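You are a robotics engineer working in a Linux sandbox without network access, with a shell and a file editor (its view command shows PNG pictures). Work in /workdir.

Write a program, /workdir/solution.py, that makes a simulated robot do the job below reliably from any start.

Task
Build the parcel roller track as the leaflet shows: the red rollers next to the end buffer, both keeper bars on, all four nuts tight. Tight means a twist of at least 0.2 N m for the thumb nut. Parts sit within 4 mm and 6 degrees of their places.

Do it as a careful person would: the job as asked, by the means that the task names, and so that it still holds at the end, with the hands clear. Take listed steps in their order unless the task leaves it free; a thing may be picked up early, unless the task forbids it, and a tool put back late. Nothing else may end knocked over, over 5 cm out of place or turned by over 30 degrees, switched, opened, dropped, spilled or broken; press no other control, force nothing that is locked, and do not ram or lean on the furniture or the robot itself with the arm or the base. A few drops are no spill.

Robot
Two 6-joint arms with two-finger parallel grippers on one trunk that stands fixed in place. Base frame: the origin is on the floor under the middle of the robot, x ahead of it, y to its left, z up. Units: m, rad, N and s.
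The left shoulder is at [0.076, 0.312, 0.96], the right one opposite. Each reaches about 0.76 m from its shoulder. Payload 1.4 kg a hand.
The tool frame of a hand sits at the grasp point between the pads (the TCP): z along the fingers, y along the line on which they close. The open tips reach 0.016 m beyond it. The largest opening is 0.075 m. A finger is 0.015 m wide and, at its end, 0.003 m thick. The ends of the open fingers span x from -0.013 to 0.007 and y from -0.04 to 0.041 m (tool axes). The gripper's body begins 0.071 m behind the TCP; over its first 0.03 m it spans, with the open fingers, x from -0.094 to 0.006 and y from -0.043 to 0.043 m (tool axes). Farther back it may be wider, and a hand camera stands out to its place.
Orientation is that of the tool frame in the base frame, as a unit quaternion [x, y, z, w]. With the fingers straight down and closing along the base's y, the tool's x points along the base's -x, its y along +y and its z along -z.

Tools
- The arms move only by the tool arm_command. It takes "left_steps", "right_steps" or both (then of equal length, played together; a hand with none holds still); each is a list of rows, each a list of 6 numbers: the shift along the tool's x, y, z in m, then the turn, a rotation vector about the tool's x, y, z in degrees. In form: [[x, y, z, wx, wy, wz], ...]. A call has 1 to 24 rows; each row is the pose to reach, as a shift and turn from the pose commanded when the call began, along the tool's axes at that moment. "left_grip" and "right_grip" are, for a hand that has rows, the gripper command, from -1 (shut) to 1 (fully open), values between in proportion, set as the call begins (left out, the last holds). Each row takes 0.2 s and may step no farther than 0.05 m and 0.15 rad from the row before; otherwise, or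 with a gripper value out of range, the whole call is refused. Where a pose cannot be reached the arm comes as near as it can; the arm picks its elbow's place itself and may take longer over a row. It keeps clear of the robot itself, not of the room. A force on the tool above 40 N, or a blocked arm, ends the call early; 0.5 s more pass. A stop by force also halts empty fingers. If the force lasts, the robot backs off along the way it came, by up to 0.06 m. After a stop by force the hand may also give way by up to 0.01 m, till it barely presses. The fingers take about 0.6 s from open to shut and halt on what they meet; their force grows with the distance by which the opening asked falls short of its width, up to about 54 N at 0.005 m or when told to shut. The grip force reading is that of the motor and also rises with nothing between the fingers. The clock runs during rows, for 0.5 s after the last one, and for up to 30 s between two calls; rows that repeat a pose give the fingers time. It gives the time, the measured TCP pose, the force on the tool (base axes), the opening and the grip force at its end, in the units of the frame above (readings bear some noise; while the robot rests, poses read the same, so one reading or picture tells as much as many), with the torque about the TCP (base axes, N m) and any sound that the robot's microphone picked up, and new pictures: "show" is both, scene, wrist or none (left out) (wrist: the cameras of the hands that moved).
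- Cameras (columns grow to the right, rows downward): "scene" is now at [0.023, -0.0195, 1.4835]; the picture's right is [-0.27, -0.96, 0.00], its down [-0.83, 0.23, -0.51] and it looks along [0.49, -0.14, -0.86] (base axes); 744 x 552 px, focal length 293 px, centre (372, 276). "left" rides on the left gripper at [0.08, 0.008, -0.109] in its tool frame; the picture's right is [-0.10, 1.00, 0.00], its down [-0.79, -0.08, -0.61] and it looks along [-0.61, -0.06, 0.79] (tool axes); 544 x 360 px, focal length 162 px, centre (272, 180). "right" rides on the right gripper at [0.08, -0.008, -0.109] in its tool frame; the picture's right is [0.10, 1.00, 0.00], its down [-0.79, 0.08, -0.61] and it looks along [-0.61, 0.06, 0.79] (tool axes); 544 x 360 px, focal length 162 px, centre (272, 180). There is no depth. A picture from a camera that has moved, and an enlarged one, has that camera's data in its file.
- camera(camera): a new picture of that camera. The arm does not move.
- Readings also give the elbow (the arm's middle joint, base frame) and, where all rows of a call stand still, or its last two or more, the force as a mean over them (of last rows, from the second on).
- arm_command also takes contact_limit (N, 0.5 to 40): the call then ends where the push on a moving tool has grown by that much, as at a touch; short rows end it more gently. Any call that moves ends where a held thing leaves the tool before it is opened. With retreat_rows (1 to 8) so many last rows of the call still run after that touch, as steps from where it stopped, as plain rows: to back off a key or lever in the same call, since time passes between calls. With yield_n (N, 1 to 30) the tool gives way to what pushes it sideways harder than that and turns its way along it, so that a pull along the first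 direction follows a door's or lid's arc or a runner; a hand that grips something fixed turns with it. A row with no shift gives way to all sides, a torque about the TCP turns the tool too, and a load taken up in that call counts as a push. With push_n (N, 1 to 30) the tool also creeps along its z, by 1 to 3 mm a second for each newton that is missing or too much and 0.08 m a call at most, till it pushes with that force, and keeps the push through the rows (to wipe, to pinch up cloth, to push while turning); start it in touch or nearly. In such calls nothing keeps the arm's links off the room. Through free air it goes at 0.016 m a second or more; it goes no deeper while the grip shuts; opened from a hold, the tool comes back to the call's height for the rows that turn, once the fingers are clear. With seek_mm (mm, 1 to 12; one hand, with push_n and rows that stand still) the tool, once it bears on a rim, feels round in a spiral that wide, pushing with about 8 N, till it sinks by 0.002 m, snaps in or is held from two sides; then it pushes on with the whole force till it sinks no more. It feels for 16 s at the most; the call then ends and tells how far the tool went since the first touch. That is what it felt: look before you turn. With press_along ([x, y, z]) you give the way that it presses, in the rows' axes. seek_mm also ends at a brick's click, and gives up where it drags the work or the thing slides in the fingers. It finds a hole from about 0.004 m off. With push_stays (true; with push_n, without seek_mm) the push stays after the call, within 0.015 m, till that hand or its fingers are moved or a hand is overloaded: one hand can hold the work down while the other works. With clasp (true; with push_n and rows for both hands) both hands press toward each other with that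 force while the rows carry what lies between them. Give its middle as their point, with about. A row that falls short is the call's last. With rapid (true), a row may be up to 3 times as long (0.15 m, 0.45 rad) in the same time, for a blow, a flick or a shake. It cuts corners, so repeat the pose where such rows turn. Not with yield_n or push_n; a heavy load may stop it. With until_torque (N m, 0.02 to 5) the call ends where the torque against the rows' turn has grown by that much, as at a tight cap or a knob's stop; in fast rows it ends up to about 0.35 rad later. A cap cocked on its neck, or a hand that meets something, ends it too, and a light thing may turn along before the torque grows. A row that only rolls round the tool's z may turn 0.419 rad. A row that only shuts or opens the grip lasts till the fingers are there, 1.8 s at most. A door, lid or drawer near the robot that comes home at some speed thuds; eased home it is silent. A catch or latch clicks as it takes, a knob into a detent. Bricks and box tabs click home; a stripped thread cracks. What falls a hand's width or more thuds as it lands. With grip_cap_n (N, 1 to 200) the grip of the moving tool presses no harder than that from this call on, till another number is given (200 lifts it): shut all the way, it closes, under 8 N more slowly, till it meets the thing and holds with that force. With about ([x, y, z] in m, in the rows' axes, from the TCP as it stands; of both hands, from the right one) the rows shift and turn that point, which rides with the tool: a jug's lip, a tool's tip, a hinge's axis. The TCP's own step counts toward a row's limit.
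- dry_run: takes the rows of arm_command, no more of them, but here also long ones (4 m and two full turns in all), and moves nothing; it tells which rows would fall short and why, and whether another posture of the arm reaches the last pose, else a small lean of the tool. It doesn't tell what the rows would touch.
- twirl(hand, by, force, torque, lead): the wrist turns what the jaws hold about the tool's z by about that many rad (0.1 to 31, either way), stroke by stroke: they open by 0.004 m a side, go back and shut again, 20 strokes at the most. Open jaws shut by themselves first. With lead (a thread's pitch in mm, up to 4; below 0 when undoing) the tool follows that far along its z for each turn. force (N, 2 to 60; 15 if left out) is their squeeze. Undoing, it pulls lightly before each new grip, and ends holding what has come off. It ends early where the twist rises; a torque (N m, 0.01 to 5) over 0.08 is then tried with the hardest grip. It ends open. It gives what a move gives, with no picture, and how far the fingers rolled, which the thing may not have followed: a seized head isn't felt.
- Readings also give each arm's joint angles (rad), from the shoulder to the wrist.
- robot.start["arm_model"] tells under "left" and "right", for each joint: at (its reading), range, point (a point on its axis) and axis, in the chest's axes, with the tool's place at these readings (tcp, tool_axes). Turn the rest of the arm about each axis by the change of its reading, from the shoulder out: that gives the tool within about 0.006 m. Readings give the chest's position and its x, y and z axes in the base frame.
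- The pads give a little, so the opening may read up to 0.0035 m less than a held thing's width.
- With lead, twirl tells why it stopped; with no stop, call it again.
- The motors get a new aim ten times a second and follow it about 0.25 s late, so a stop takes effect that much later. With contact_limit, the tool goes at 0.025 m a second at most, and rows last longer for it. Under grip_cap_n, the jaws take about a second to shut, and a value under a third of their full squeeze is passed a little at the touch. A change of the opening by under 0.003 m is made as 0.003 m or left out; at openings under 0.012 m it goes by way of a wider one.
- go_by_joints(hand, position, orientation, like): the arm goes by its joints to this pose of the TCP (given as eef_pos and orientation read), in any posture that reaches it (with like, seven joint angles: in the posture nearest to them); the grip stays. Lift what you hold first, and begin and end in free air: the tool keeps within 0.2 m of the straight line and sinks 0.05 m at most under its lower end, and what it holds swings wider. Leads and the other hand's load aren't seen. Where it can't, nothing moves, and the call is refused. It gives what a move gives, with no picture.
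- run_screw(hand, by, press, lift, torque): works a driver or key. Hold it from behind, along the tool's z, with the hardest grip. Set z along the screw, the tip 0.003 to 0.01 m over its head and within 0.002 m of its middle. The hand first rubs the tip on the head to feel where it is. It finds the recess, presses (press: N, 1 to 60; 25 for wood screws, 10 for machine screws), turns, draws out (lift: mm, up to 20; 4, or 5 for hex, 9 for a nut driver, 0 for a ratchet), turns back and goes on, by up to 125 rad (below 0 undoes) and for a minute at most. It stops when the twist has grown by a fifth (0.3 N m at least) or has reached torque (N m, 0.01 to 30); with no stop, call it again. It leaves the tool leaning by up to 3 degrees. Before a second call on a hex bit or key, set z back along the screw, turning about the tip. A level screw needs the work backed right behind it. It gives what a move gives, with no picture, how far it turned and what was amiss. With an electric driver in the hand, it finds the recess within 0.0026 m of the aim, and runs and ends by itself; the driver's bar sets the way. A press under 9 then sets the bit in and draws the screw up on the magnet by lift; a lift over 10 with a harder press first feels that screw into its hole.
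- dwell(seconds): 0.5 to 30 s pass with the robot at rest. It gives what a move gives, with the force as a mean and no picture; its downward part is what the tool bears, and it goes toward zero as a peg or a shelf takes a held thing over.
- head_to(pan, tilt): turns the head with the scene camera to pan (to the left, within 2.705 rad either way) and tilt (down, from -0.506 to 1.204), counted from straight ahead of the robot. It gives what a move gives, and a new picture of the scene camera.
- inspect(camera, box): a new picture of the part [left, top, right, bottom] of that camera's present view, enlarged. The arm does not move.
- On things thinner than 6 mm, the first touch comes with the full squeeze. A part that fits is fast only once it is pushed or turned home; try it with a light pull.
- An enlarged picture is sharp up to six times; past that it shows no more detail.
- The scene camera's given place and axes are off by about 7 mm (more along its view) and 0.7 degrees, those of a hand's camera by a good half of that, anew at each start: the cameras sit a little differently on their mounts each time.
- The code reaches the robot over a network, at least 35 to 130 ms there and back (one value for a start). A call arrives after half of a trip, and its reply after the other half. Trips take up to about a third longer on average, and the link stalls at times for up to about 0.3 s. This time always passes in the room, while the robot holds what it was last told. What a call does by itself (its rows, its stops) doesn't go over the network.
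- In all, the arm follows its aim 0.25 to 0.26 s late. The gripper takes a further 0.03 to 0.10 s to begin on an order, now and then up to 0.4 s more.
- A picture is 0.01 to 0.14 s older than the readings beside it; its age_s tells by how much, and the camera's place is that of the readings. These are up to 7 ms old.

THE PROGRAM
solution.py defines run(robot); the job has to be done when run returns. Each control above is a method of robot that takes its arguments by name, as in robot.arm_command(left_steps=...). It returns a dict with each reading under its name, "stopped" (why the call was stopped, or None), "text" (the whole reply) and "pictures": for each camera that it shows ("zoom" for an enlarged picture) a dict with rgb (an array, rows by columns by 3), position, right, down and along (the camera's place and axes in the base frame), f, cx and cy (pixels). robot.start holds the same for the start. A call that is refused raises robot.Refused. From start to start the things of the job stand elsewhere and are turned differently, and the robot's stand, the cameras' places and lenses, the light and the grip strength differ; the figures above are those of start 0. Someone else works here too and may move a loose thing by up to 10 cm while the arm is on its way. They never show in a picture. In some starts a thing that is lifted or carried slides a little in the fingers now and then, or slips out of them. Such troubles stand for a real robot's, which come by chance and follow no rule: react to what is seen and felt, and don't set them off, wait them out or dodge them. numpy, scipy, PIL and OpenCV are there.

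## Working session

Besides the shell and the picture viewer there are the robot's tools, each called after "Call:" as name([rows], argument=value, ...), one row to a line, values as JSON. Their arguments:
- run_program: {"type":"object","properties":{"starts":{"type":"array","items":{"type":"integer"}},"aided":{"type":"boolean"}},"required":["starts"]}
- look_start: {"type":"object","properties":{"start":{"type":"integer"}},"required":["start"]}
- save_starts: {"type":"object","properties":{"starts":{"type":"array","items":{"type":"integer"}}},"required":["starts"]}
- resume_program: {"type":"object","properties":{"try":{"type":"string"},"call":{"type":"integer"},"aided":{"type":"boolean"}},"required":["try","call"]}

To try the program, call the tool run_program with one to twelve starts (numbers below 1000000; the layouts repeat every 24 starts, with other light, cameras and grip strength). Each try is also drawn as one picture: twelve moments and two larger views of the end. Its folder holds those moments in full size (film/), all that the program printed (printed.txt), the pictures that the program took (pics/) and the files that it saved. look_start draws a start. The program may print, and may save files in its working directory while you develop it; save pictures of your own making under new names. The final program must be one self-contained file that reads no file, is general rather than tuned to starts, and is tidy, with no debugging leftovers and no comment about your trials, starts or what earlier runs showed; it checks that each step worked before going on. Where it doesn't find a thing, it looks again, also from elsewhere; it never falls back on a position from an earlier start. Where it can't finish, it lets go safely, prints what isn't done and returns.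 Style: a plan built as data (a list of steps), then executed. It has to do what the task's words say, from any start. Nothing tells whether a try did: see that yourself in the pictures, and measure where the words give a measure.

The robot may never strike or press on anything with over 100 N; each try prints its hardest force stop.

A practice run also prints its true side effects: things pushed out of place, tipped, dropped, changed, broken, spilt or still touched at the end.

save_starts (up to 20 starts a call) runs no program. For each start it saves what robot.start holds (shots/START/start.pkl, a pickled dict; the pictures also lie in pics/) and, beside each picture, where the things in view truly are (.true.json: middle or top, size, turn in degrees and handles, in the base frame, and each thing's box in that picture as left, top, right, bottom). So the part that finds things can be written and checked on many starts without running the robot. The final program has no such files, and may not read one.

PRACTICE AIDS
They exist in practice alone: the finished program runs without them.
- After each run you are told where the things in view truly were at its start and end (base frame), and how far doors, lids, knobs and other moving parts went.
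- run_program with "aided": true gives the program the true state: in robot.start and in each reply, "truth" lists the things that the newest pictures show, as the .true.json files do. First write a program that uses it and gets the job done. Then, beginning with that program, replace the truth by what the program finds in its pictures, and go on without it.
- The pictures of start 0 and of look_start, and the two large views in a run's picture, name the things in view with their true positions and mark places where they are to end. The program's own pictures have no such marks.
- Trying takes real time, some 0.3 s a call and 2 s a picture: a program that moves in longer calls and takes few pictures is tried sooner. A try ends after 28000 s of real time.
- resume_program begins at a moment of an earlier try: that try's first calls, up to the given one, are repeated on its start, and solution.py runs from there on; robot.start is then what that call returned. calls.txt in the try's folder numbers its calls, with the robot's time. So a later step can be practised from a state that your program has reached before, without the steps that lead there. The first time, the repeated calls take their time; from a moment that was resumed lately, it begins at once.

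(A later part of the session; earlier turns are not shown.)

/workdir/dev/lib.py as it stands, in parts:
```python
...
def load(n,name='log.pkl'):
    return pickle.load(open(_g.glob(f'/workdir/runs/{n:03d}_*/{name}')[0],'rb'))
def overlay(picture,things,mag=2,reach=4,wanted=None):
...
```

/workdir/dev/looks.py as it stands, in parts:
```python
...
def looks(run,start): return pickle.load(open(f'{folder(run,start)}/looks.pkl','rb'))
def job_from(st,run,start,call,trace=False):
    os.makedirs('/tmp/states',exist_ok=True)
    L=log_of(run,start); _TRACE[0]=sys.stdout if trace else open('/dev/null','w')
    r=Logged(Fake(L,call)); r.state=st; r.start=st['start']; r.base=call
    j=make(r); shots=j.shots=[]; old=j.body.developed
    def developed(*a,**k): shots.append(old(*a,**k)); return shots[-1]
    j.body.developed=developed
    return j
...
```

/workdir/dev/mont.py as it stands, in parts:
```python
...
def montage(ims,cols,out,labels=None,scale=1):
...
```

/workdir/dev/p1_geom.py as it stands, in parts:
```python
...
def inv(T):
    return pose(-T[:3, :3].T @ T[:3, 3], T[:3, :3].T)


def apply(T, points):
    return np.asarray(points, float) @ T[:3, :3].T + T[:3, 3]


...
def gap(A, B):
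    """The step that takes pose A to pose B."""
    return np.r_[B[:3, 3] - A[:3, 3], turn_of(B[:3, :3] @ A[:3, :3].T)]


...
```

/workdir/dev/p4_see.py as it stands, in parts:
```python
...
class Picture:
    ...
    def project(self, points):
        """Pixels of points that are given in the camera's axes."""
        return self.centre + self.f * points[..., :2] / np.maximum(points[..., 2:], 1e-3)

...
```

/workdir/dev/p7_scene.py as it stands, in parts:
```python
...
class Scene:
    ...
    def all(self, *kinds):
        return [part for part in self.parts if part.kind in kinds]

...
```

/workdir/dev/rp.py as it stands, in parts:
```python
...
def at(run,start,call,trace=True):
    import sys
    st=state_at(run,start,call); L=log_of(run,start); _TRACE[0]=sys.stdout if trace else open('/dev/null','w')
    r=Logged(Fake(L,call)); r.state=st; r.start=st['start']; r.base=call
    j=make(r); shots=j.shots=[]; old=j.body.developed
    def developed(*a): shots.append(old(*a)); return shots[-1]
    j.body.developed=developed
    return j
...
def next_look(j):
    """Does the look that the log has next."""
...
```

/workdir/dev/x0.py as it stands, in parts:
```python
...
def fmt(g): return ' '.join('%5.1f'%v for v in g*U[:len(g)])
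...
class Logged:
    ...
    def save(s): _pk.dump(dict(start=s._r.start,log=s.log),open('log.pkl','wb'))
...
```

```bash
cd /workdir; ls runs | tail -8; ls runs/023*; cat dev/rp.py dev/reg.py dev/looks.py
```

```text
020_start6
020_start7
021_start0
022_start0
023_start1
023_start11
023_start3
023_start5
runs/023_start1:
calls.txt
film
film.png
log.pkl
looks.pkl
pics
printed.txt
solution.py
state_0.pkl
state_108.pkl
state_124.pkl
state_140.pkl
state_155.pkl
state_170.pkl
state_191.pkl
state_214.pkl
state_227.pkl
state_26.pkl
state_264.pkl
state_3.pkl
state_363.pkl
state_451.pkl
state_563.pkl
state_62.pkl
state_693.pkl
state_702.pkl
state_711.pkl
state_717.pkl
state_723.pkl
state_729.pkl
state_75.pkl
state_90.pkl
trace.txt

runs/023_start11:
calls.txt
film
film.png
log.pkl
looks.pkl
pics
printed.txt
solution.py
state_0.pkl
state_111.pkl
state_125.pkl
state_139.pkl
state_154.pkl
state_169.pkl
state_187.pkl
state_189.pkl
state_190.pkl
state_191.pkl
state_192.pkl
state_23.pkl
state_3.pkl
state_64.pkl
state_81.pkl
state_94.pkl
trace.txt

runs/023_start3:
calls.txt
film
film.png
log.pkl
looks.pkl
pics
printed.txt
solution.py
state_0.pkl
state_101.pkl
state_116.pkl
state_130.pkl
state_146.pkl
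state_160.pkl
state_183.pkl
state_2.pkl
state_20.pkl
state_207.pkl
state_228.pkl
state_322.pkl
state_409.pkl
state_514.pkl
state_519.pkl
state_56.pkl
state_617.pkl
state_627.pkl
state_632.pkl
state_633.pkl
state_634.pkl
state_635.pkl
state_71.pkl
state_85.pkl
trace.txt

runs/023_start5:
calls.txt
film
film.png
log.pkl
looks.pkl
pics
printed.txt
solution.py
state_0.pkl
state_114.pkl
state_128.pkl
state_142.pkl
state_156.pkl
state_182.pkl
state_20.pkl
state_202.pkl
state_219.pkl
state_249.pkl
state_3.pkl
state_348.pkl
state_445.pkl
state_511.pkl
state_56.pkl
state_618.pkl
state_69.pkl
state_719.pkl
state_729.pkl
state_738.pkl
state_756.pkl
state_761.pkl
state_762.pkl
state_83.pkl
state_98.pkl
trace.txt
"""Offline replays: at(run,start,call) gives the job (in the present code) as it stood after that call of a logged try."""
from lib import *
import os,re,glob,io,contextlib
from PIL import Image
_x0=open('/workdir/dev/x0.py').read()
exec(compile(_x0,'x0','exec'))
class End(BaseException): pass
def folder(run,start): return f'/workdir/runs/{run:03d}_start{start}'
_logs={}
def log_of(run,start):
    if (run,start) not in _logs:
        d=folder(run,start); L=pickle.load(open(d+'/log.pkl','rb'))
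        files=sorted((f for f in glob.glob(d+'/pics/*.png') if not f.split('/')[-1].startswith('000')),key=lambda f:int(f.split('/')[-1].split('_')[0])); k=0
        for c in L['log']:
            for name,shot in c['reply']['pictures'].items(): assert name in files[k],(name,files[k]); shot['file']=files[k]; k+=1
        marks=[(int(l.split()[0]),l.split('MARK ')[1].strip()) for l in open(d+'/trace.txt') if ' MARK ' in l]
        L['marks'],L['base']=marks,marks[0][0]
        _logs[run,start]=L
    return _logs[run,start]
def reply_of(L,call):
    r=dict(L['log'][call-1-L['base']]['reply']); r['pictures']={k:dict(v,rgb=np.array(Image.open(v['file']).convert('RGB'))) for k,v in r['pictures'].items()}; return r
class Fake:
    class Refused(Exception): pass
    def __init__(s,L,call,end=10**9,loose=False): s.L,s.i,s.end,s.start,s.loose=L,call,end,L['start'],loose
    def __getattr__(s,name):
        def f(**k):
            L=s.L
            if s.i>=s.end or s.i-L['base']>=len(L['log']): raise End(f'call {s.i}')
            if L['log'][s.i-L['base']]['name']!=name: raise End(f'call {s.i+1}: {name} asked, log has {L["log"][s.i-L["base"]]["name"]}')
            s.i+=1; return reply_of(L,s.i)
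        return f
def state_at(run,start,call):
    cache=f'/tmp/states/{run}_{start}_{call}.pkl'; d=folder(run,start)
    if os.path.exists(f'{d}/state_{call}.pkl'): return pickle.load(open(f'{d}/state_{call}.pkl','rb'))
    if not os.path.exists(cache):
        os.makedirs('/tmp/states',exist_ok=True); L=log_of(run,start)
        c0,name=[m for m in L['marks'] if m[0]<=call and m[1]!='free hands'][-1]
        G={}; exec(compile(open(d+'/solution.py').read(),'solution','exec'),G); G['RESUME']=None; G['mark']=lambda *a:None; G['_TRACE'][0]=open('/dev/null','w')
        r=G['Logged'](Fake(L,c0,call)); r.state=pickle.load(open(f'{d}/state_{c0}.pkl','rb')); r.start=r.state['start']; r.base=c0
        j=G['make'](r); G['PLAN']=G['PLAN'][[e[0] for e in G['PLAN']].index(name):]
        try:
            with contextlib.redirect_stdout(io.StringIO()): G['work'](j)
        except End as e:
            if r._r.i!=call: print('replay ended at',e)
        pickle.dump(G['state_of'](j),open(cache,'wb'))
    return pickle.load(open(cache,'rb'))
def at(run,start,call,trace=True):
    import sys
    st=state_at(run,start,call); L=log_of(run,start); _TRACE[0]=sys.stdout if trace else open('/dev/null','w')
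    r=Logged(Fake(L,call)); r.state=st; r.start=st['start']; r.base=call
    j=make(r); shots=j.shots=[]; old=j.body.developed
    def developed(*a): shots.append(old(*a)); return shots[-1]
    j.body.developed=developed
    return j
def show(j,pictures=None,mag=1.3,path='/tmp/m.png',cols=2):
    ims=[overlay(p,j.scene.things,mag=mag*544/p.size[0],wanted=[t for t in j.scene.things if t.kind!='hand']) for p in pictures or j.shots]
    montage(ims,min(cols,len(ims)),path)
def next_look(j):
    """Does the look that the log has next."""
    f=j.body.robot._r; L=f.L; calls=L['log'][f.i-L['base']:][:4]; hands=[]
    for c in calls:
        if c['name']=='camera' and c['args']['camera'] not in [h.side for h in hands]: hands.append(j.hands[HANDS.index(c['args']['camera'])])
        else: break
    zoom=None
    if len(calls)>len(hands) and calls[len(hands)]['name']=='inspect' and hands[0].calibrated: zoom=min(j.scene.parts,key=lambda p:length(p.p-hands[0].p))
    j.scene.look(hands,zoom); return hands
if __name__=='__main__':
    import sys
    pics=[];ims=[]
    for spec in sys.argv[1:]:
        run,start,call=map(int,spec.split(':')); j=at(run,start,call); next_look(j)
        ims+=[overlay(p,j.scene.things,mag=float(os.environ.get('MAG',1.3))*544/p.size[0],wanted=[t for t in j.scene.things if t.kind!='hand']) for p in j.shots]
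    montage(ims,min(2,len(ims)),'/tmp/m.png')
"""reg.py RUN:START[:kind] ...: repeats the logged looks with the present code; tells where the result differs."""
from looks import *
def main(spec):
    run,s,*kind=spec.split(':'); run,s=int(run),int(s); sh=[]; n=0; t=0
    for o in looks(run,s):
        if o['kind']!='look': continue
        j=job_from(o['before'],run,s,o['call']); hands=[j.hands[i] for i in o['hands']]
        if kind and not any(p.kind==kind[0] and p.grips for p in j.scene.parts): continue
        before=[p.local for p in j.scene.parts]; t0=_time.time()
        j.scene.look(hands,None if o['zoom'] is None else j.scene.parts[o['zoom']]); t+=_time.time()-t0; n+=1
        old=job_from(o['after'],run,s,o['end']); txt=''
        for i in o['hands']:
            g=gap(inv(old.scene.frame.T)@old.hands[i].T,inv(j.scene.frame.T)@j.hands[i].T)
            if length(g[:3])>0.002 and length(j.hands[i].p-j.scene.frame.p)<0.26: txt+=' hand ['+fmt(g)+']'
        for p,q,b in zip(j.scene.parts,old.scene.parts,before):
            if p.grips or p.kind=='frame' and p.sought>30 or p.local is not b and min(length(p.p-h.p) for h in hands)<0.06:
                sh.append((p.kind+'*'*bool(p.grips),q.share,p.share))
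                if p.share<0.55 or p.grips and (length(gap(q.local,p.local)[:3])>0.0015 or kind): txt+=' %s %d/%d (was %d/%d) [%s]'%(p.kind+'*'*bool(p.grips),p.seen,p.sought,q.seen,q.sought,fmt(gap(b,p.local)))
        if txt: print(s,o['call'],txt)
    print(spec,'%.2f s a look'%(t/max(n,1)),' '.join('%s %.2f>%.2f'%(k,*np.mean([x[1:] for x in sh if x[0]==k],0)) for k in sorted({x[0] for x in sh})))
from rp import _time
for spec in sys.argv[1:]: main(spec)
"""looks.py RUN START: replays the whole try and stores the state before and after every look and survey."""
from rp import *
import sys
def build(run,start):
    d=folder(run,start); L=log_of(run,start); out=[]
    G={}; exec(compile(open(d+'/solution.py').read(),'solution','exec'),G); G['mark']=lambda *a:None; G['_TRACE'][0]=open('/dev/null','w')
    r=G['Logged'](Fake(L,L['base'])); r.state=pickle.load(open(f"{d}/state_{L['base']}.pkl",'rb')); r.start=r.state['start']; r.base=L['base']
    j=G['make'](r); G['PLAN']=G['PLAN'][[e[0] for e in G['PLAN']].index(L['marks'][0][1]):]
    for name in ('look','survey'):
        def new(s,*a,old=getattr(G['Scene'],name),name=name,**k):
            st=pickle.dumps(G['state_of'](j)); call=r._r.i
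            z=(a[1] if len(a)>1 else k.get('zoom_on')) if name=='look' else None; zi=None if z is None else s.parts.index(z)
            res=old(s,*a,**k)
            out.append(dict(kind=name,call=call,end=r._r.i,before=pickle.loads(st),after=pickle.loads(pickle.dumps(G['state_of'](j))),hands=[j.hands.index(h) for h in a[0]] if a else [],zoom=zi))
            return res
        setattr(G['Scene'],name,new)
    try:
        with contextlib.redirect_stdout(io.StringIO()): G['work'](j)
    except End as e: print(e)
    os.makedirs('/tmp/states',exist_ok=True)
    for o in out: pickle.dump(o['before'],open(f"/tmp/states/{run}_{start}_{o['call']}.pkl",'wb'))
    pickle.dump(out,open(f'{d}/looks.pkl','wb')); print(run,start,len(out))
def looks(run,start): return pickle.load(open(f'{folder(run,start)}/looks.pkl','rb'))
def job_from(st,run,start,call,trace=False):
    os.makedirs('/tmp/states',exist_ok=True)
    L=log_of(run,start); _TRACE[0]=sys.stdout if trace else open('/dev/null','w')
    r=Logged(Fake(L,call)); r.state=st; r.start=st['start']; r.base=call
    j=make(r); shots=j.shots=[]; old=j.body.developed
    def developed(*a,**k): shots.append(old(*a,**k)); return shots[-1]
    j.body.developed=developed
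    return j
from rp import _TRACE
if __name__=='__main__':
    for s in sys.argv[2:]: build(int(sys.argv[1]),int(s))
```

View /workdir/start0/pics/000_scene.png

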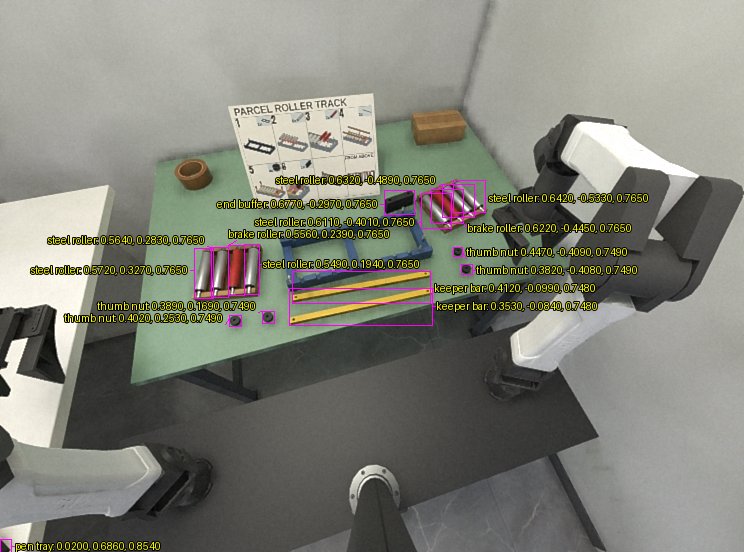

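```bash
cd /workdir/runs; for s in 1 5 3 11; do echo "== $s"; cat 023_start$s/printed.txt | cut -c1-200; done; echo; awk '$1>=690' 023_start1/trace.txt | cut -c1-220
```

```text
== 1
far keeper bar: the bar is not where it was (31 of 63 edge points)
  while putting the bar back: the table is not where it was (0 of 0 edge points)
end buffer: the buffer is not where it was (79 of 185 edge points)
  while putting the buffer back: the table is not where it was (0 of 0 edge points)
end buffer: the buffer is not where it was (46 of 151 edge points)
end buffer: the buffer is not where it was (47 of 154 edge points)
end buffer: the buffer is not where it was (44 of 151 edge points)
end buffer: the buffer is not where it was (37 of 153 edge points)
Not done: end buffer; check the track
== 5
far keeper bar: the left hand does not reach a keeper bar or its place
far keeper bar: the bar is not where it was (35 of 72 edge points)
  while putting the bar back: the table is not where it was (0 of 0 edge points)
thumb nut 3 on and tight: the nut does not go onto its pins
  while putting the nut back: the table is not where it was (0 of 0 edge points)
end buffer: the fingers do not get down round the buffer
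end buffer: the buffer is not where it was (3 of 7 edge points)
end buffer: the buffer is not where it was (82 of 171 edge points)
  while putting the buffer back: the table is not where it was (0 of 0 edge points)
end buffer: no loose end buffer is in sight
end buffer: no loose end buffer is in sight
Not done: end buffer; check the track
== 3
thumb nut 3 on and tight: the left hand reaches no nut
thumb nut 4 on and tight: a move was stopped in row 3 (right hand): the force on the tool passed its limit at 40 N (the readings are from after the stop); the commanded pose is now the measured one
end buffer: the buffer is not where it was (97 of 209 edge points)
  while putting the buffer back: the table is not where it was (0 of 0 edge points)
end buffer: no hand reaches the end buffer
end buffer: no hand reaches the end buffer
end buffer: no hand reaches the end buffer
end buffer: no hand reaches the end buffer
Not done: end buffer; check the track
== 11
near keeper bar: the right hand does not reach a keeper bar or its place
near keeper bar: the right hand does not reach a keeper bar or its place
near keeper bar: the right hand does not reach a keeper bar or its place
near keeper bar: the right hand does not reach a keeper bar or its place
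near keeper bar: the right hand does not reach a keeper bar or its place
Not done: near keeper bar; draw the frame within reach; far keeper bar; thumb nut 1 on and tight; thumb nut 2 on and tight; thumb nut 3 on and tight; thumb nut 4 on and tight; end buffer; check the tr

 691 1251.9   twist True 0.67 asked 0.49 h 0.8
 693 1254.1 MARK end buffer
 693 1254.1 take buffer(0.686 -0.198 0.765 -23) right tilt 42
 695 1256.4   look r[ -1.3   0.0  -1.5  -0.2   0.6   0.1] frame 23/29 rack 0/0 bar 84/114
 699 1261.5   taken [  0.6  -0.9  -1.4  -0.1  -0.0   0.3] 0.0205
 702 1262.9   look r[  0.4  -0.9  -0.3  -0.0   0.0   0.1] frame 32/45 rack 0/0 bar 60/89 buffer 79/185[ -6.8  -0.4   0.5  -0.2   0.3  -0.2]
 702 1262.9 TROUBLE the buffer is not where it was (79 of 185 edge points)
 702 1262.9 MARK free hands
 705 1266.5   look r[ -1.6   2.0  -2.2  -0.1   0.4  -0.0] frame 46/56 rack 0/0 bar 87/133 buffer 49/78[ -0.4  -0.2  -0.0   0.0  -0.4   0.1]
 705 1266.5 TROUBLE the table is not where it was (0 of 0 edge points)
 709 1272.8 survey missing [] frame(0.486 -0.045 0.740 -90) rack(0.521 -0.419 0.740 -106) rack(0.556 0.305 0.740 62) buffer(0.675 -0.229 0.765 -172) | load ste red ste ste ste red ste ste bar bar nut nut nut nut
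 709 1272.8 take buffer(0.675 -0.229 0.765 8) right tilt 32
 711 1281.3   look r[ -0.3  -1.9   1.2   1.2   0.2   0.0] frame 48/63[ -1.2   1.7  -0.0   0.0  -0.0  -0.2] bar 51/86[ -0.1  -0.9  -1.8   0.0   0.3  -0.0] rack 101/120
 711 1281.3 TROUBLE the buffer is not where it was (46 of 151 edge points)
 711 1281.3 MARK free hands
 715 1287.1 survey missing [] frame(0.486 -0.045 0.740 -90) rack(0.521 -0.419 0.740 -106) rack(0.556 0.305 0.740 62) buffer(0.676 -0.231 0.765 -172) | load ste red ste ste ste red ste ste bar bar nut nut nut nut
 715 1287.1 take buffer(0.676 -0.231 0.765 8) right tilt 32
 717 1295.8   look r[  0.4  -0.3  -0.3  -0.1   0.0   0.1] frame 40/56 bar 50/55 rack 89/111
 717 1295.8 TROUBLE the buffer is not where it was (47 of 154 edge points)
 717 1295.8 MARK free hands
 721 1301.8 survey missing [] frame(0.486 -0.045 0.740 -90) rack(0.521 -0.419 0.740 -106) rack(0.556 0.305 0.740 62) buffer(0.675 -0.229 0.765 -172) | load ste red ste ste ste red ste ste bar bar nut nut nut nut
 721 1301.8 take buffer(0.675 -0.229 0.765 8) right tilt 32
 723 1310.6   look r[  0.4  -0.4   0.0   0.0   0.2   0.1] frame 47/62 bar 54/58 rack 108/126
 723 1310.6 TROUBLE the buffer is not where it was (44 of 151 edge points)
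 723 1310.6 MARK free hands
 727 1316.5 survey missing [] frame(0.486 -0.045 0.740 -90) rack(0.521 -0.419 0.740 -106) rack(0.556 0.305 0.740 62) buffer(0.676 -0.230 0.765 -172) | load ste red ste ste ste red ste ste bar bar nut nut nut nut
 727 1316.5 take buffer(0.676 -0.230 0.765 8) right tilt 28
 729 1325.3   look r[  1.6   1.5   0.2  -0.6  -0.5  -0.3] frame 122/135 bar 8/16 rack 26/26 buffer 37/153
 729 1325.3 TROUBLE the buffer is not where it was (37 of 153 edge points)
 729 1325.3 MARK free hands
```

```bash
cd /workdir/runs; awk '$1>=715' 023_start5/trace.txt | cut -c1-220; echo; awk '$1>=612' 023_start3/trace.txt | cut -c1-260; echo;  awk '$1>=165' 023_start11/trace.txt | cut -c1-260
```

```text
 717 1298.8   twist True 0.59 asked 0.48 h 0.9
 719 1300.9 MARK end buffer
 719 1300.9 take buffer(0.649 -0.219 0.765 -2) right tilt 28
 721 1302.5   look r[  3.3   0.7  -2.6  -0.3  -0.1  -0.2] frame 97/128 bar 137/154 bar 26/67 rack 90/93 nut 53/60
 729 1314.4 TROUBLE the fingers do not get down round the buffer
 729 1314.4 MARK free hands
 735 1320.6 survey missing [] frame(0.469 -0.102 0.740 -89) rack(0.535 0.260 0.740 114) buffer(0.648 -0.220 0.765 178) | load ste red ste ste ste red ste ste bar bar nut nut nut nut
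 735 1320.6 take buffer(0.648 -0.220 0.765 -2) right tilt 24
 738 1336.8   look r[ -1.8  -0.1   3.1  -0.2   0.8   0.2] frame 120/146 red 40/57 bar 113/189 bar 137/159[ -1.3  -1.0  -1.1   0.0   0.1  -0.1]
 738 1336.8 TROUBLE the buffer is not where it was (3 of 7 edge points)
 738 1336.8 MARK free hands
 742 1342.0 survey missing [] frame(0.469 -0.102 0.740 -89) rack(0.535 0.260 0.740 114) rack(0.514 -0.453 0.740 87) buffer(0.648 -0.220 0.765 178) | load ste red ste ste ste red ste ste bar bar nut nut nut nut
 742 1342.0 take buffer(0.648 -0.220 0.765 -2) right tilt 24
 744 1353.0   look r[ -2.4   0.5  -0.7  -0.0   0.0   0.0] frame 133/145 bar 0/0 bar 109/169 rack 53/66 buffer 145/151
 747 1357.4   taken [ -1.3   0.8   3.0  -0.2   0.1  -0.1] 0.0205
 750 1358.6   look r[ -0.3   0.7  -0.6  -0.1   0.2   0.1] frame 129/150 bar 0/0 bar 111/183 rack 48/56 buffer 141/161[ -2.4   0.9  -2.6   0.3   1.2  -0.2]
 753 1363.4   look r[  2.0  -0.9  -0.4   0.5  -0.6  -0.2] frame 59/74 bar 59/83 bar 147/163 rack 267/300 buffer 66/96[  0.1   0.4  -0.6   0.1   0.5  -0.6]
 754 1365.3   miss -11.4  -2.6  30.6 F [ 3.5  0.  -2. ]
 756 1365.3   look r[  0.6  -0.0   0.4  -0.2  -0.2   0.1] frame 12/31 bar 54/135 bar 140/167 rack 311/348 buffer 82/171[ -0.3   0.0   1.7  -0.4   0.5   0.2]
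 756 1365.3 TROUBLE the buffer is not where it was (82 of 171 edge points)
 756 1365.3 MARK free hands
 759 1369.1   look r[  2.2  -1.3  -0.8   0.1   0.7  -0.0] frame 96/113 bar 7/21 bar 188/217[ -0.0   0.1   2.4  -0.0  -0.2   0.1] nut 17/19 rack 137/157 buffer 64/92[ -0.1   0.0  -0.5  -0.2  -0.4  -0.0]
 759 1369.1 TROUBLE the table is not where it was (0 of 0 edge points)
 761 1372.8 survey missing ['buffer'] frame(0.469 -0.102 0.740 -89) rack(0.535 0.260 0.740 114) rack(0.514 -0.453 0.740 -93) | load ste red ste ste ste red ste ste bar bar nut nut nut nut
 761 1372.8 TROUBLE no loose end buffer is in sight
 761 1372.8 MARK free hands
 762 1372.8 survey missing ['buffer'] frame(0.469 -0.102 0.740 -89) rack(0.535 0.260 0.740 114) rack(0.514 -0.453 0.740 -93) | load ste red ste ste ste red ste ste bar bar nut nut nut nut
 762 1372.8 TROUBLE no loose end buffer is in sight
 762 1372.8 MARK free hands

 615 1187.1   twist True 0.53 asked 0.48 h 0.8
 617 1189.1 MARK end buffer
 617 1189.1 take buffer(0.696 -0.261 0.765 -42) right tilt 40
 619 1191.5   look r[ -0.5  -0.7  -0.1   0.1   0.3   0.2] frame 4/20 bar 30/102[ -1.4  -0.1  -1.5  -0.0   0.2  -0.0] rack 0/0 buffer 110/135
 624 1197.1   taken [ -0.3   1.7   0.9   0.2  -0.4   0.4] 0.0205
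 627 1198.5   look r[ -0.2   0.4  -1.1   0.1  -0.0  -0.0] frame 12/23 bar 24/51 rack 0/0 buffer 97/209[ -2.7  -1.3   0.6   0.3   0.7  -0.1]
 627 1198.5 TROUBLE the buffer is not where it was (97 of 209 edge points)
 627 1198.5 MARK free hands
 630 1201.5   look r[ -0.6   1.1   0.1  -0.2   0.0   0.0] frame 0/4 bar 39/112 rack 0/0 buffer 49/72[ -1.1  -0.2   0.7   0.5   1.6   0.0]
 630 1201.5 TROUBLE the table is not where it was (0 of 0 edge points)
 632 1205.7 survey missing [] frame(0.495 -0.108 0.740 -90) rack(0.569 0.218 0.740 94) rack(0.556 -0.478 0.740 97) buffer(0.983 0.353 0.765 -157) | load ste red ste ste ste ste red ste bar bar nut nut nut nut
 632 1205.7 TROUBLE no hand reaches the end buffer
 632 1205.7 MARK free hands
 633 1205.7 survey missing [] frame(0.495 -0.108 0.740 -90) rack(0.569 0.218 0.740 94) rack(0.555 -0.478 0.740 97) buffer(0.982 0.353 0.765 -157) | load ste red ste ste ste ste red ste bar bar nut nut nut nut
 633 1205.7 TROUBLE no hand reaches the end buffer
 633 1205.7 MARK free hands
 634 1205.7 survey missing [] frame(0.495 -0.108 0.740 -90) rack(0.569 0.218 0.740 94) rack(0.555 -0.478 0.740 97) buffer(0.983 0.353 0.765 -158) | load ste red ste ste ste ste red ste bar bar nut nut nut nut
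 634 1205.7 TROUBLE no hand reaches the end buffer
 634 1205.7 MARK free hands
 635 1205.7 survey missing [] frame(0.495 -0.108 0.740 -90) rack(0.569 0.218 0.740 94) rack(0.555 -0.478 0.740 97) buffer(0.983 0.353 0.765 -158) | load ste red ste ste ste ste red ste bar bar nut nut nut nut
 635 1205.7 TROUBLE no hand reaches the end buffer
 635 1205.7 MARK free hands

 166  220.7   let go red [  0.7   0.8  -0.1  -0.2  -0.2   0.1] F [-0.5 -0.5  1.8]
 169  222.9   look r[ -0.6   0.1  -1.4  -0.2  -0.1   0.2] frame 267/359 rack 196/201 red 127/152 bar 0/0 bar 0/0
 169  222.9 MARK clear the table before the frame
 169  222.9   pull needed 0.090
 169  222.9 take bar(0.396 -0.031 0.748 90) left tilt 35 right tilt 35
 172  228.1   look l[  0.3  -0.2   1.3  -0.1  -0.4   0.2] r[  2.9  -0.6   1.2   0.2  -0.7  -0.6] frame 272/362 rack 0/0 rack 0/0 bar 185/200 bar 150/152
 175  232.0   taken [  0.0   0.0  -0.4   0.2  -0.1  -0.1] 0.0158 [  1.1   0.0  -0.8   0.2  -0.1   0.3] 0.0158
 179  235.7   look l[ -1.3  -0.3   0.2   0.2  -0.2   0.1] r[ -2.1  -0.0  -0.1  -0.2   0.1  -0.1] frame 544/612 rack 0/0 rack 3/7 bar 189/222 bar 39/61[ -1.0  -0.2  -0.7   0.6  -0.2  -0.3]
 183  240.2   let go bar [  2.1  -0.5   0.3   0.1  -0.4  -0.1] F [ 2.2  0.1 -0.5] [  1.1  -0.6  -0.4   0.1  -0.3  -0.2] F [-7.3  0.9 -0.5]
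 187  242.3   look l[  0.1  -0.5  -0.8  -0.0   0.2  -0.0] r[  0.4  -0.8  -0.6   0.0  -0.1  -0.1] frame 532/597 rack 1/11 rack 4/10 bar 189/217 bar 136/142[  0.1   2.1  -0.5  -0.0  -0.3  -0.1]
 187  242.3 MARK near keeper bar
 187  242.3 TROUBLE the right hand does not reach a keeper bar or its place
 187  242.3 MARK free hands
 189  247.7 survey missing [] frame(0.588 -0.051 0.740 -91) rack(0.537 -0.421 0.740 -105) rack(0.596 0.335 0.740 61) bar(0.465 -0.032 0.748 93) buffer(0.746 -0.210 0.765 -163) nut(0.361 -0.277 0.749 90) nut(0.394 0.273 0.749 32) nut(0.424 -0.270 0.749 143) nut
 189  247.7 TROUBLE the right hand does not reach a keeper bar or its place
 189  247.7 MARK free hands
 190  247.7 survey missing [] frame(0.588 -0.051 0.740 -91) rack(0.537 -0.421 0.740 -105) rack(0.596 0.335 0.740 61) bar(0.465 -0.032 0.748 93) buffer(0.746 -0.210 0.765 -163) nut(0.361 -0.277 0.749 90) nut(0.394 0.273 0.749 32) nut(0.424 -0.270 0.749 143) nut
 190  247.7 TROUBLE the right hand does not reach a keeper bar or its place
 190  247.7 MARK free hands
 191  247.7 survey missing [] frame(0.588 -0.051 0.740 -91) rack(0.537 -0.421 0.740 -105) rack(0.596 0.335 0.740 61) bar(0.465 -0.032 0.748 93) buffer(0.746 -0.210 0.765 -163) nut(0.361 -0.277 0.749 90) nut(0.394 0.273 0.749 32) nut(0.424 -0.270 0.749 142) nut
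 191  247.7 TROUBLE the right hand does not reach a keeper bar or its place
 191  247.7 MARK free hands
 192  247.7 survey missing [] frame(0.588 -0.051 0.740 -91) rack(0.537 -0.421 0.740 -105) rack(0.596 0.335 0.740 61) bar(0.465 -0.032 0.748 93) buffer(0.746 -0.210 0.765 -163) nut(0.361 -0.277 0.749 90) nut(0.394 0.273 0.749 32) nut(0.424 -0.270 0.749 142) nut
 192  247.7 TROUBLE the right hand does not reach a keeper bar or its place
 192  247.7 MARK free hands
```

```bash
cd /workdir/dev; export OMP_NUM_THREADS=1 OPENBLAS_NUM_THREADS=1; nproc; free -g | head -2; cat t_p.py | head -50; time python3 reg.py 23:1:buffer 23:3:buffer 23:5:buffer
```

```text
1
               total        used        free      shared  buff/cache   available
Mem:               3           0           3           0           0           3
from looks import *
import rp
cases=[]
for s,c in ((1,700),(3,625),(5,748),(5,754),(5,743),(1,694)):
    o=[o for o in looks(23,s) if o['call']==c][0]; j=job_from(o['before'],23,s,c); next_look(j); b=j.scene.all('buffer')[0]; cases.append((j,b,b.local))
def shape(t,l,h,sp,r):
    s=Shape(); s.box(BLACK,(-t/2,t/2),(-l/2,l/2),(-25,h-25))
    for y in (-sp,sp): s.hole((0,y,h-25),r)
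    return s.done()
def score(v):
    sh=shape(*v); out=[]
    for j,b,l in cases[:5]:
        b.shape=sh; b.local=l
        fit(j.shots,j.scene.things,{b:doubt(4,4)},(0.03,0.015,0.008,0.005),[b]); tot=0;n=0
        for p in j.shots:
            placed=p.place(j.scene.things); owner,local,X,across,be,af,sg=visible_edges(p,placed,[j.scene.things.index(b)],1)
            px=p.project(X); f,ok=find_edges(p,px,across,be,af,sg,1,max(3,p.f*0.012)); e=np.linalg.norm(f-px,axis=1)/p.f*162
            tot+=(ok*np.exp(-0.5*(e/0.35)**2)).sum(); n+=len(e)
        out.append(tot/n)
    return np.array(out)
v=np.array([22,100,50,35,4.8]); best=score(v); print(v,best)
for it in range(2):
    for k,steps in enumerate(((-2,-1.5,-1,-.5,.5),(-4,-2,-1,1,2,4),(-1,1,2,3),(-1,1),(-.3,.3))):
        v0=v.copy()
        for d in steps:
            w=v0.copy(); w[k]+=d/(1+it); sc=score(w)
            if sc.sum()>best.sum(): v,best=w,sc
        print(v,best,flush=True)
1 700  buffer* 130/164 (was 79/185) [ -5.1  -0.4  -8.1  -0.6  -0.5  -1.3]
1 704  buffer* 51/79 (was 49/78) [ -0.4  -0.1  -0.3  -0.1  -0.7   0.1]
23:1:buffer 0.76 s a look buffer* 0.53>0.72 frame 0.77>0.74
3 625  buffer* 122/191 (was 97/209) [ -4.7  -0.4  -2.1  -0.3   1.2  -1.1]
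3 629  buffer* 53/77 (was 49/72) [ -1.5   0.1   1.3   0.4   0.8  -0.1]
23:3:buffer 0.81 s a look buffer* 0.57>0.66
5 748  buffer* 133/167 (was 141/161) [ -2.5   0.9  -2.9   0.4   1.4  -0.2]
5 752  buffer* 68/99 (was 66/96) [  0.8   0.1  -2.6   0.4  -1.1  -0.4]
5 754  frame 17/39 (was 12/31) [ -0.1   0.7   0.0   0.0   0.0   0.1] buffer* 128/175 (was 82/171) [  0.0  -0.0   0.6  -0.4   0.1   0.2]
5 758  buffer* 65/95 (was 64/92) [ -0.1  -0.0  -0.5  -0.1  -0.6  -0.1]
23:5:buffer 0.75 s a look buffer* 0.68>0.72 frame 0.72>0.64 nut 0.89>0.83
real	0m8.618s
user	0m7.655s
sys	0m0.178s
```

```bash
cd /workdir/dev; export OMP_NUM_THREADS=1 OPENBLAS_NUM_THREADS=1; cat ed.py; MAG=1.7 python3 rp.py 23:5:754 23:3:625
```

```text
def sub(f,old,new,count=1):
    f='/workdir/dev/'+f; s=open(f).read(); assert old in s,(f,old); open(f,'w').write(s.replace(old,new) if count==0 else s.replace(old,new,count))
 756    0.0   look r[  0.5  -0.5   0.4  -0.2  -0.2   0.1] frame 17/39 bar 55/132 bar 143/170 rack 310/349 buffer 128/175[  0.0  -0.0   0.6  -0.4   0.1   0.2]
 627    0.0   look r[ -0.6   0.5  -1.7   0.1  -0.0   0.1] frame 6/22 bar 47/80 bar 21/73 rack 0/0 buffer 122/191[ -4.7  -0.4  -2.1  -0.3   1.2  -1.1]
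```

View /tmp/m.png

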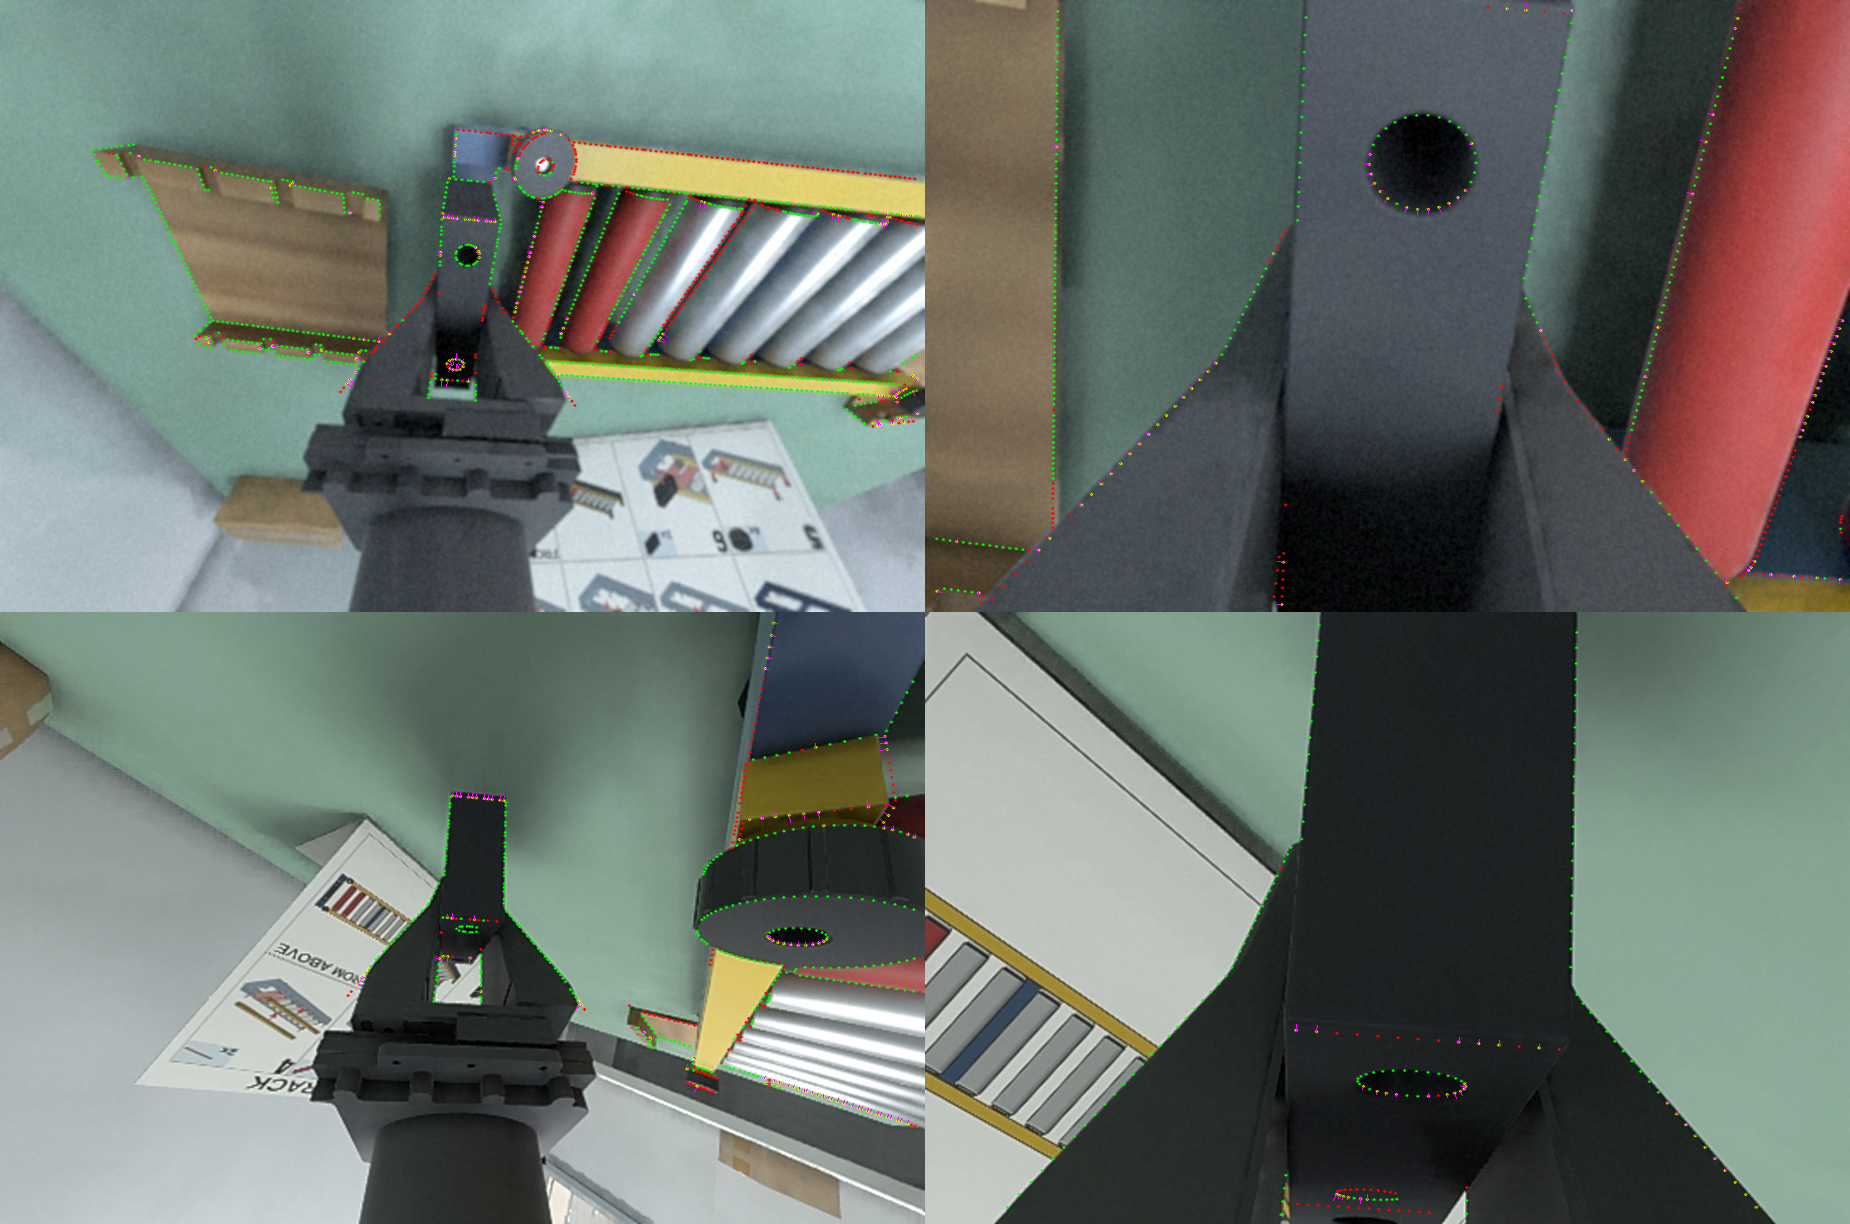

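```bash
cd /workdir/dev; export OMP_NUM_THREADS=1 OPENBLAS_NUM_THREADS=1; cat lib.py; cat > t_q.py <<'E'
from rp import *
j=at(23,5,754); next_look(j)
im=overlay(j.shots[0],j.scene.things,mag=6,wanted=[t for t in j.scene.things if t.kind!='hand'])
im=np.array(im); Image.fromarray(im[60*6:240*6,240*6:544*6]).save('/tmp/m.png')
for p in j.scene.parts: print(p.kind,p.seen,p.sought,fmt(gap(p.seat,p.local)) if p.seat is not None else '')
E
python3 t_q.py
```

```text
import glob as _g, os as _o
for _f in sorted(_g.glob(_o.path.dirname(_o.path.abspath(__file__))+'/p[0-9a]_*.py')):
    exec(compile(open(_f).read(),_f,'exec'))
np.set_printoptions(precision=4,suppress=True,linewidth=170)
import pickle
def load(n,name='log.pkl'):
    return pickle.load(open(_g.glob(f'/workdir/runs/{n:03d}_*/{name}')[0],'rb'))
def overlay(picture,things,mag=2,reach=4,wanted=None):
    placed=picture.place(things)
    owner,local,X,across,be,af,sg=visible_edges(picture,placed,[i for i,t in enumerate(things) if (t in wanted if wanted else t.kind not in('hand','finger'))],1)
    im=cv2.resize(np.clip((picture.rgb/255)**0.8*255,0,255).astype(np.uint8),None,fx=mag,fy=mag,interpolation=cv2.INTER_CUBIC)
    if len(owner):
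        px=picture.project(X); found,ok=find_edges(picture,px,across,be,af,sg,1,reach)
        for p,f,o in zip(px,found,ok):
            c=(255,0,0) if not o else (0,255,0) if length(p-f)<1 else (255,255,0)
            cv2.circle(im,tuple(((p*mag-0.5)*16).astype(int)),12,c,-1,cv2.LINE_AA,4)
            if o and length(p-f)>=1: cv2.line(im,tuple((p*mag).astype(int)),tuple((f*mag).astype(int)),(255,0,255))
    return im
from mont import montage
def loads(n,s): return pickle.load(open(f'/workdir/runs/{n:03d}_start{s}/log.pkl','rb'))
 756    0.0   look r[  0.5  -0.5   0.4  -0.2  -0.2   0.1] frame 17/39 bar 55/132 bar 143/170 rack 310/349 buffer 128/175[  0.0  -0.0   0.6  -0.4   0.1   0.2]
frame 17 39 
steel 46 86  -0.0   1.0   0.0   0.0  -0.0   0.0
red 72 85  -0.1  -0.0   0.0  -0.0  -0.0  -0.0
steel 0 0   0.0   1.7   0.0   0.0   0.0   0.0
steel 14 56  -0.0   1.1  -0.0  -0.0   0.0  -0.0
steel 0 0   0.0   1.4   0.0   0.0   0.0   0.0
red 110 165  -0.0   0.9   0.0   0.0   0.0   0.1
steel 22 51   0.0   0.6   0.0   0.0   0.0   0.0
steel 40 45   0.0  -1.7   0.0   0.0   0.0   0.0
bar 55 132   0.0   0.1   0.0  -0.0   0.0  -0.0
bar 143 170   0.0  -0.1  -0.0   0.0   0.0  -0.0
nut 26 72   0.1   0.0   0.2  -0.1   0.1  -0.0
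nut 30 38   0.0   0.0   0.1   0.0   0.0   0.0
nut 0 0   0.0   0.0  -0.0   0.0   0.0   0.0
nut 34 36   0.0   0.0   0.5   0.0   0.0   0.0
rack 200 203 
rack 310 349 
buffer 128 175 
```

View /tmp/m.png

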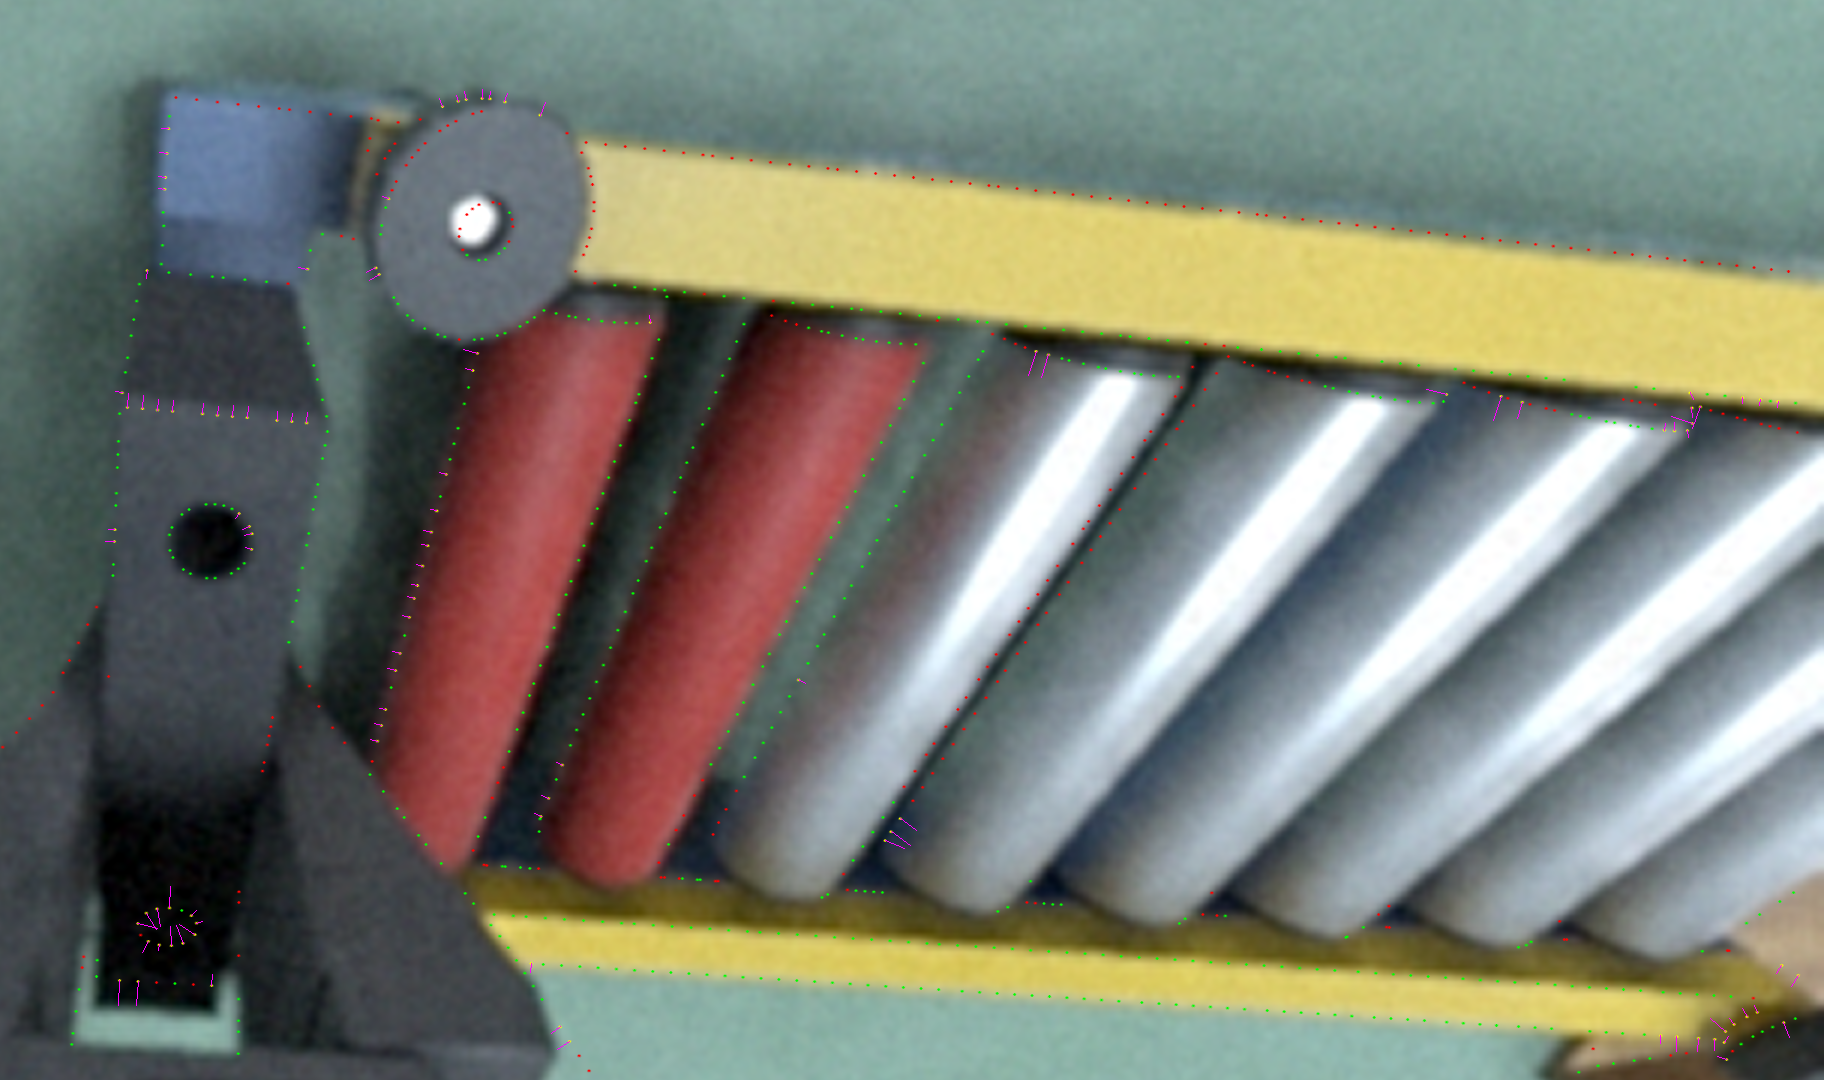

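```bash
cd /workdir/dev; export OMP_NUM_THREADS=1 OPENBLAS_NUM_THREADS=1; python3 - <<'E'
import json,glob
for f in sorted(glob.glob('/workdir/shots/*/pics/*scene*.true.json'))[:12]:
    d=json.load(open(f))
    L=d if isinstance(d,list) else d.get('things',d)
    for t in L:
        if 'buffer' in t['name']: print(f.split('/')[3],t)
E
cat > t_q.py <<'E'
from looks import *
ims=[]
for s,c in ((1,694),(5,743),(3,618),(1,710),(5,720),(1,728)):
    o=[o for o in looks(23,s) if o['call']==c][0]; j=job_from(o['before'],23,s,c); next_look(j); b=j.scene.all('buffer')[0]
    p=j.shots[0]; px=p.project(apply(inv(p.camera.T),b.p)); im=overlay(p,j.scene.things,mag=4,wanted=[b]); x,y=(px*4).astype(int)
    im=np.pad(im,((400,400),(400,400),(0,0)))[y+100:y+700,x+100:x+700]; ims.append((255*(im/255)**0.7).astype(np.uint8))
montage(ims,3,'/tmp/m.png')
E
python3 t_q.py
```

```text
0 {'name': 'end buffer', 'centre': [0.677, -0.297, 0.765], 'size': [0.022, 0.1, 0.05], 'yaw': -171.0, 'tilt': 0, 'foot_top_z': [0.74, 0.79], 'box': [384, 190, 414, 214]}
1 {'name': 'end buffer', 'centre': [0.688, -0.217, 0.765], 'size': [0.022, 0.1, 0.05], 'yaw': 158.0, 'tilt': 0, 'foot_top_z': [0.74, 0.79], 'box': [429, 210, 469, 237]}
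10 {'name': 'end buffer', 'centre': [0.692, -0.178, 0.765], 'size': [0.022, 0.1, 0.05], 'yaw': -146.0, 'tilt': 0, 'foot_top_z': [0.74, 0.79], 'box': [361, 256, 385, 282]}
11 {'name': 'end buffer', 'centre': [0.745, -0.22, 0.765], 'size': [0.022, 0.1, 0.05], 'yaw': -162.0, 'tilt': 0, 'foot_top_z': [0.74, 0.79], 'box': [400, 173, 438, 201]}
2 {'name': 'end buffer', 'centre': [0.674, -0.075, 0.765], 'size': [0.022, 0.1, 0.05], 'yaw': -170.0, 'tilt': 0, 'foot_top_z': [0.74, 0.79], 'box': [348, 177, 389, 203]}
3 {'name': 'end buffer', 'centre': [0.684, -0.266, 0.765], 'size': [0.022, 0.1, 0.05], 'yaw': -42.0, 'tilt': 0, 'foot_top_z': [0.74, 0.79], 'box': [396, 191, 432, 219]}
4 {'name': 'end buffer', 'centre': [0.654, -0.372, 0.765], 'size': [0.022, 0.1, 0.05], 'yaw': -175.0, 'tilt': 0, 'foot_top_z': [0.74, 0.79], 'box': [433, 198, 467, 217]}
5 {'name': 'end buffer', 'centre': [0.648, -0.228, 0.765], 'size': [0.022, 0.1, 0.05], 'yaw': -2.0, 'tilt': 0, 'foot_top_z': [0.74, 0.79], 'box': [402, 204, 440, 221]}
6 {'name': 'end buffer', 'centre': [0.703, -0.146, 0.765], 'size': [0.022, 0.1, 0.05], 'yaw': -6.0, 'tilt': 0, 'foot_top_z': [0.74, 0.79], 'box': [384, 197, 416, 214]}
7 {'name': 'end buffer', 'centre': [0.714, -0.31, 0.765], 'size': [0.022, 0.1, 0.05], 'yaw': 175.0, 'tilt': 0, 'foot_top_z': [0.74, 0.79], 'box': [452, 148, 491, 167]}
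8 {'name': 'end buffer', 'centre': [0.659, -0.325, 0.765], 'size': [0.022, 0.1, 0.05], 'yaw': 14.0, 'tilt': 0, 'foot_top_z': [0.74, 0.79], 'box': [397, 184, 431, 210]}
9 {'name': 'end buffer', 'centre': [0.683, -0.304, 0.765], 'size': [0.022, 0.1, 0.05], 'yaw': 177.0, 'tilt': 0, 'foot_top_z': [0.74, 0.79], 'box': [439, 150, 479, 168]}
```

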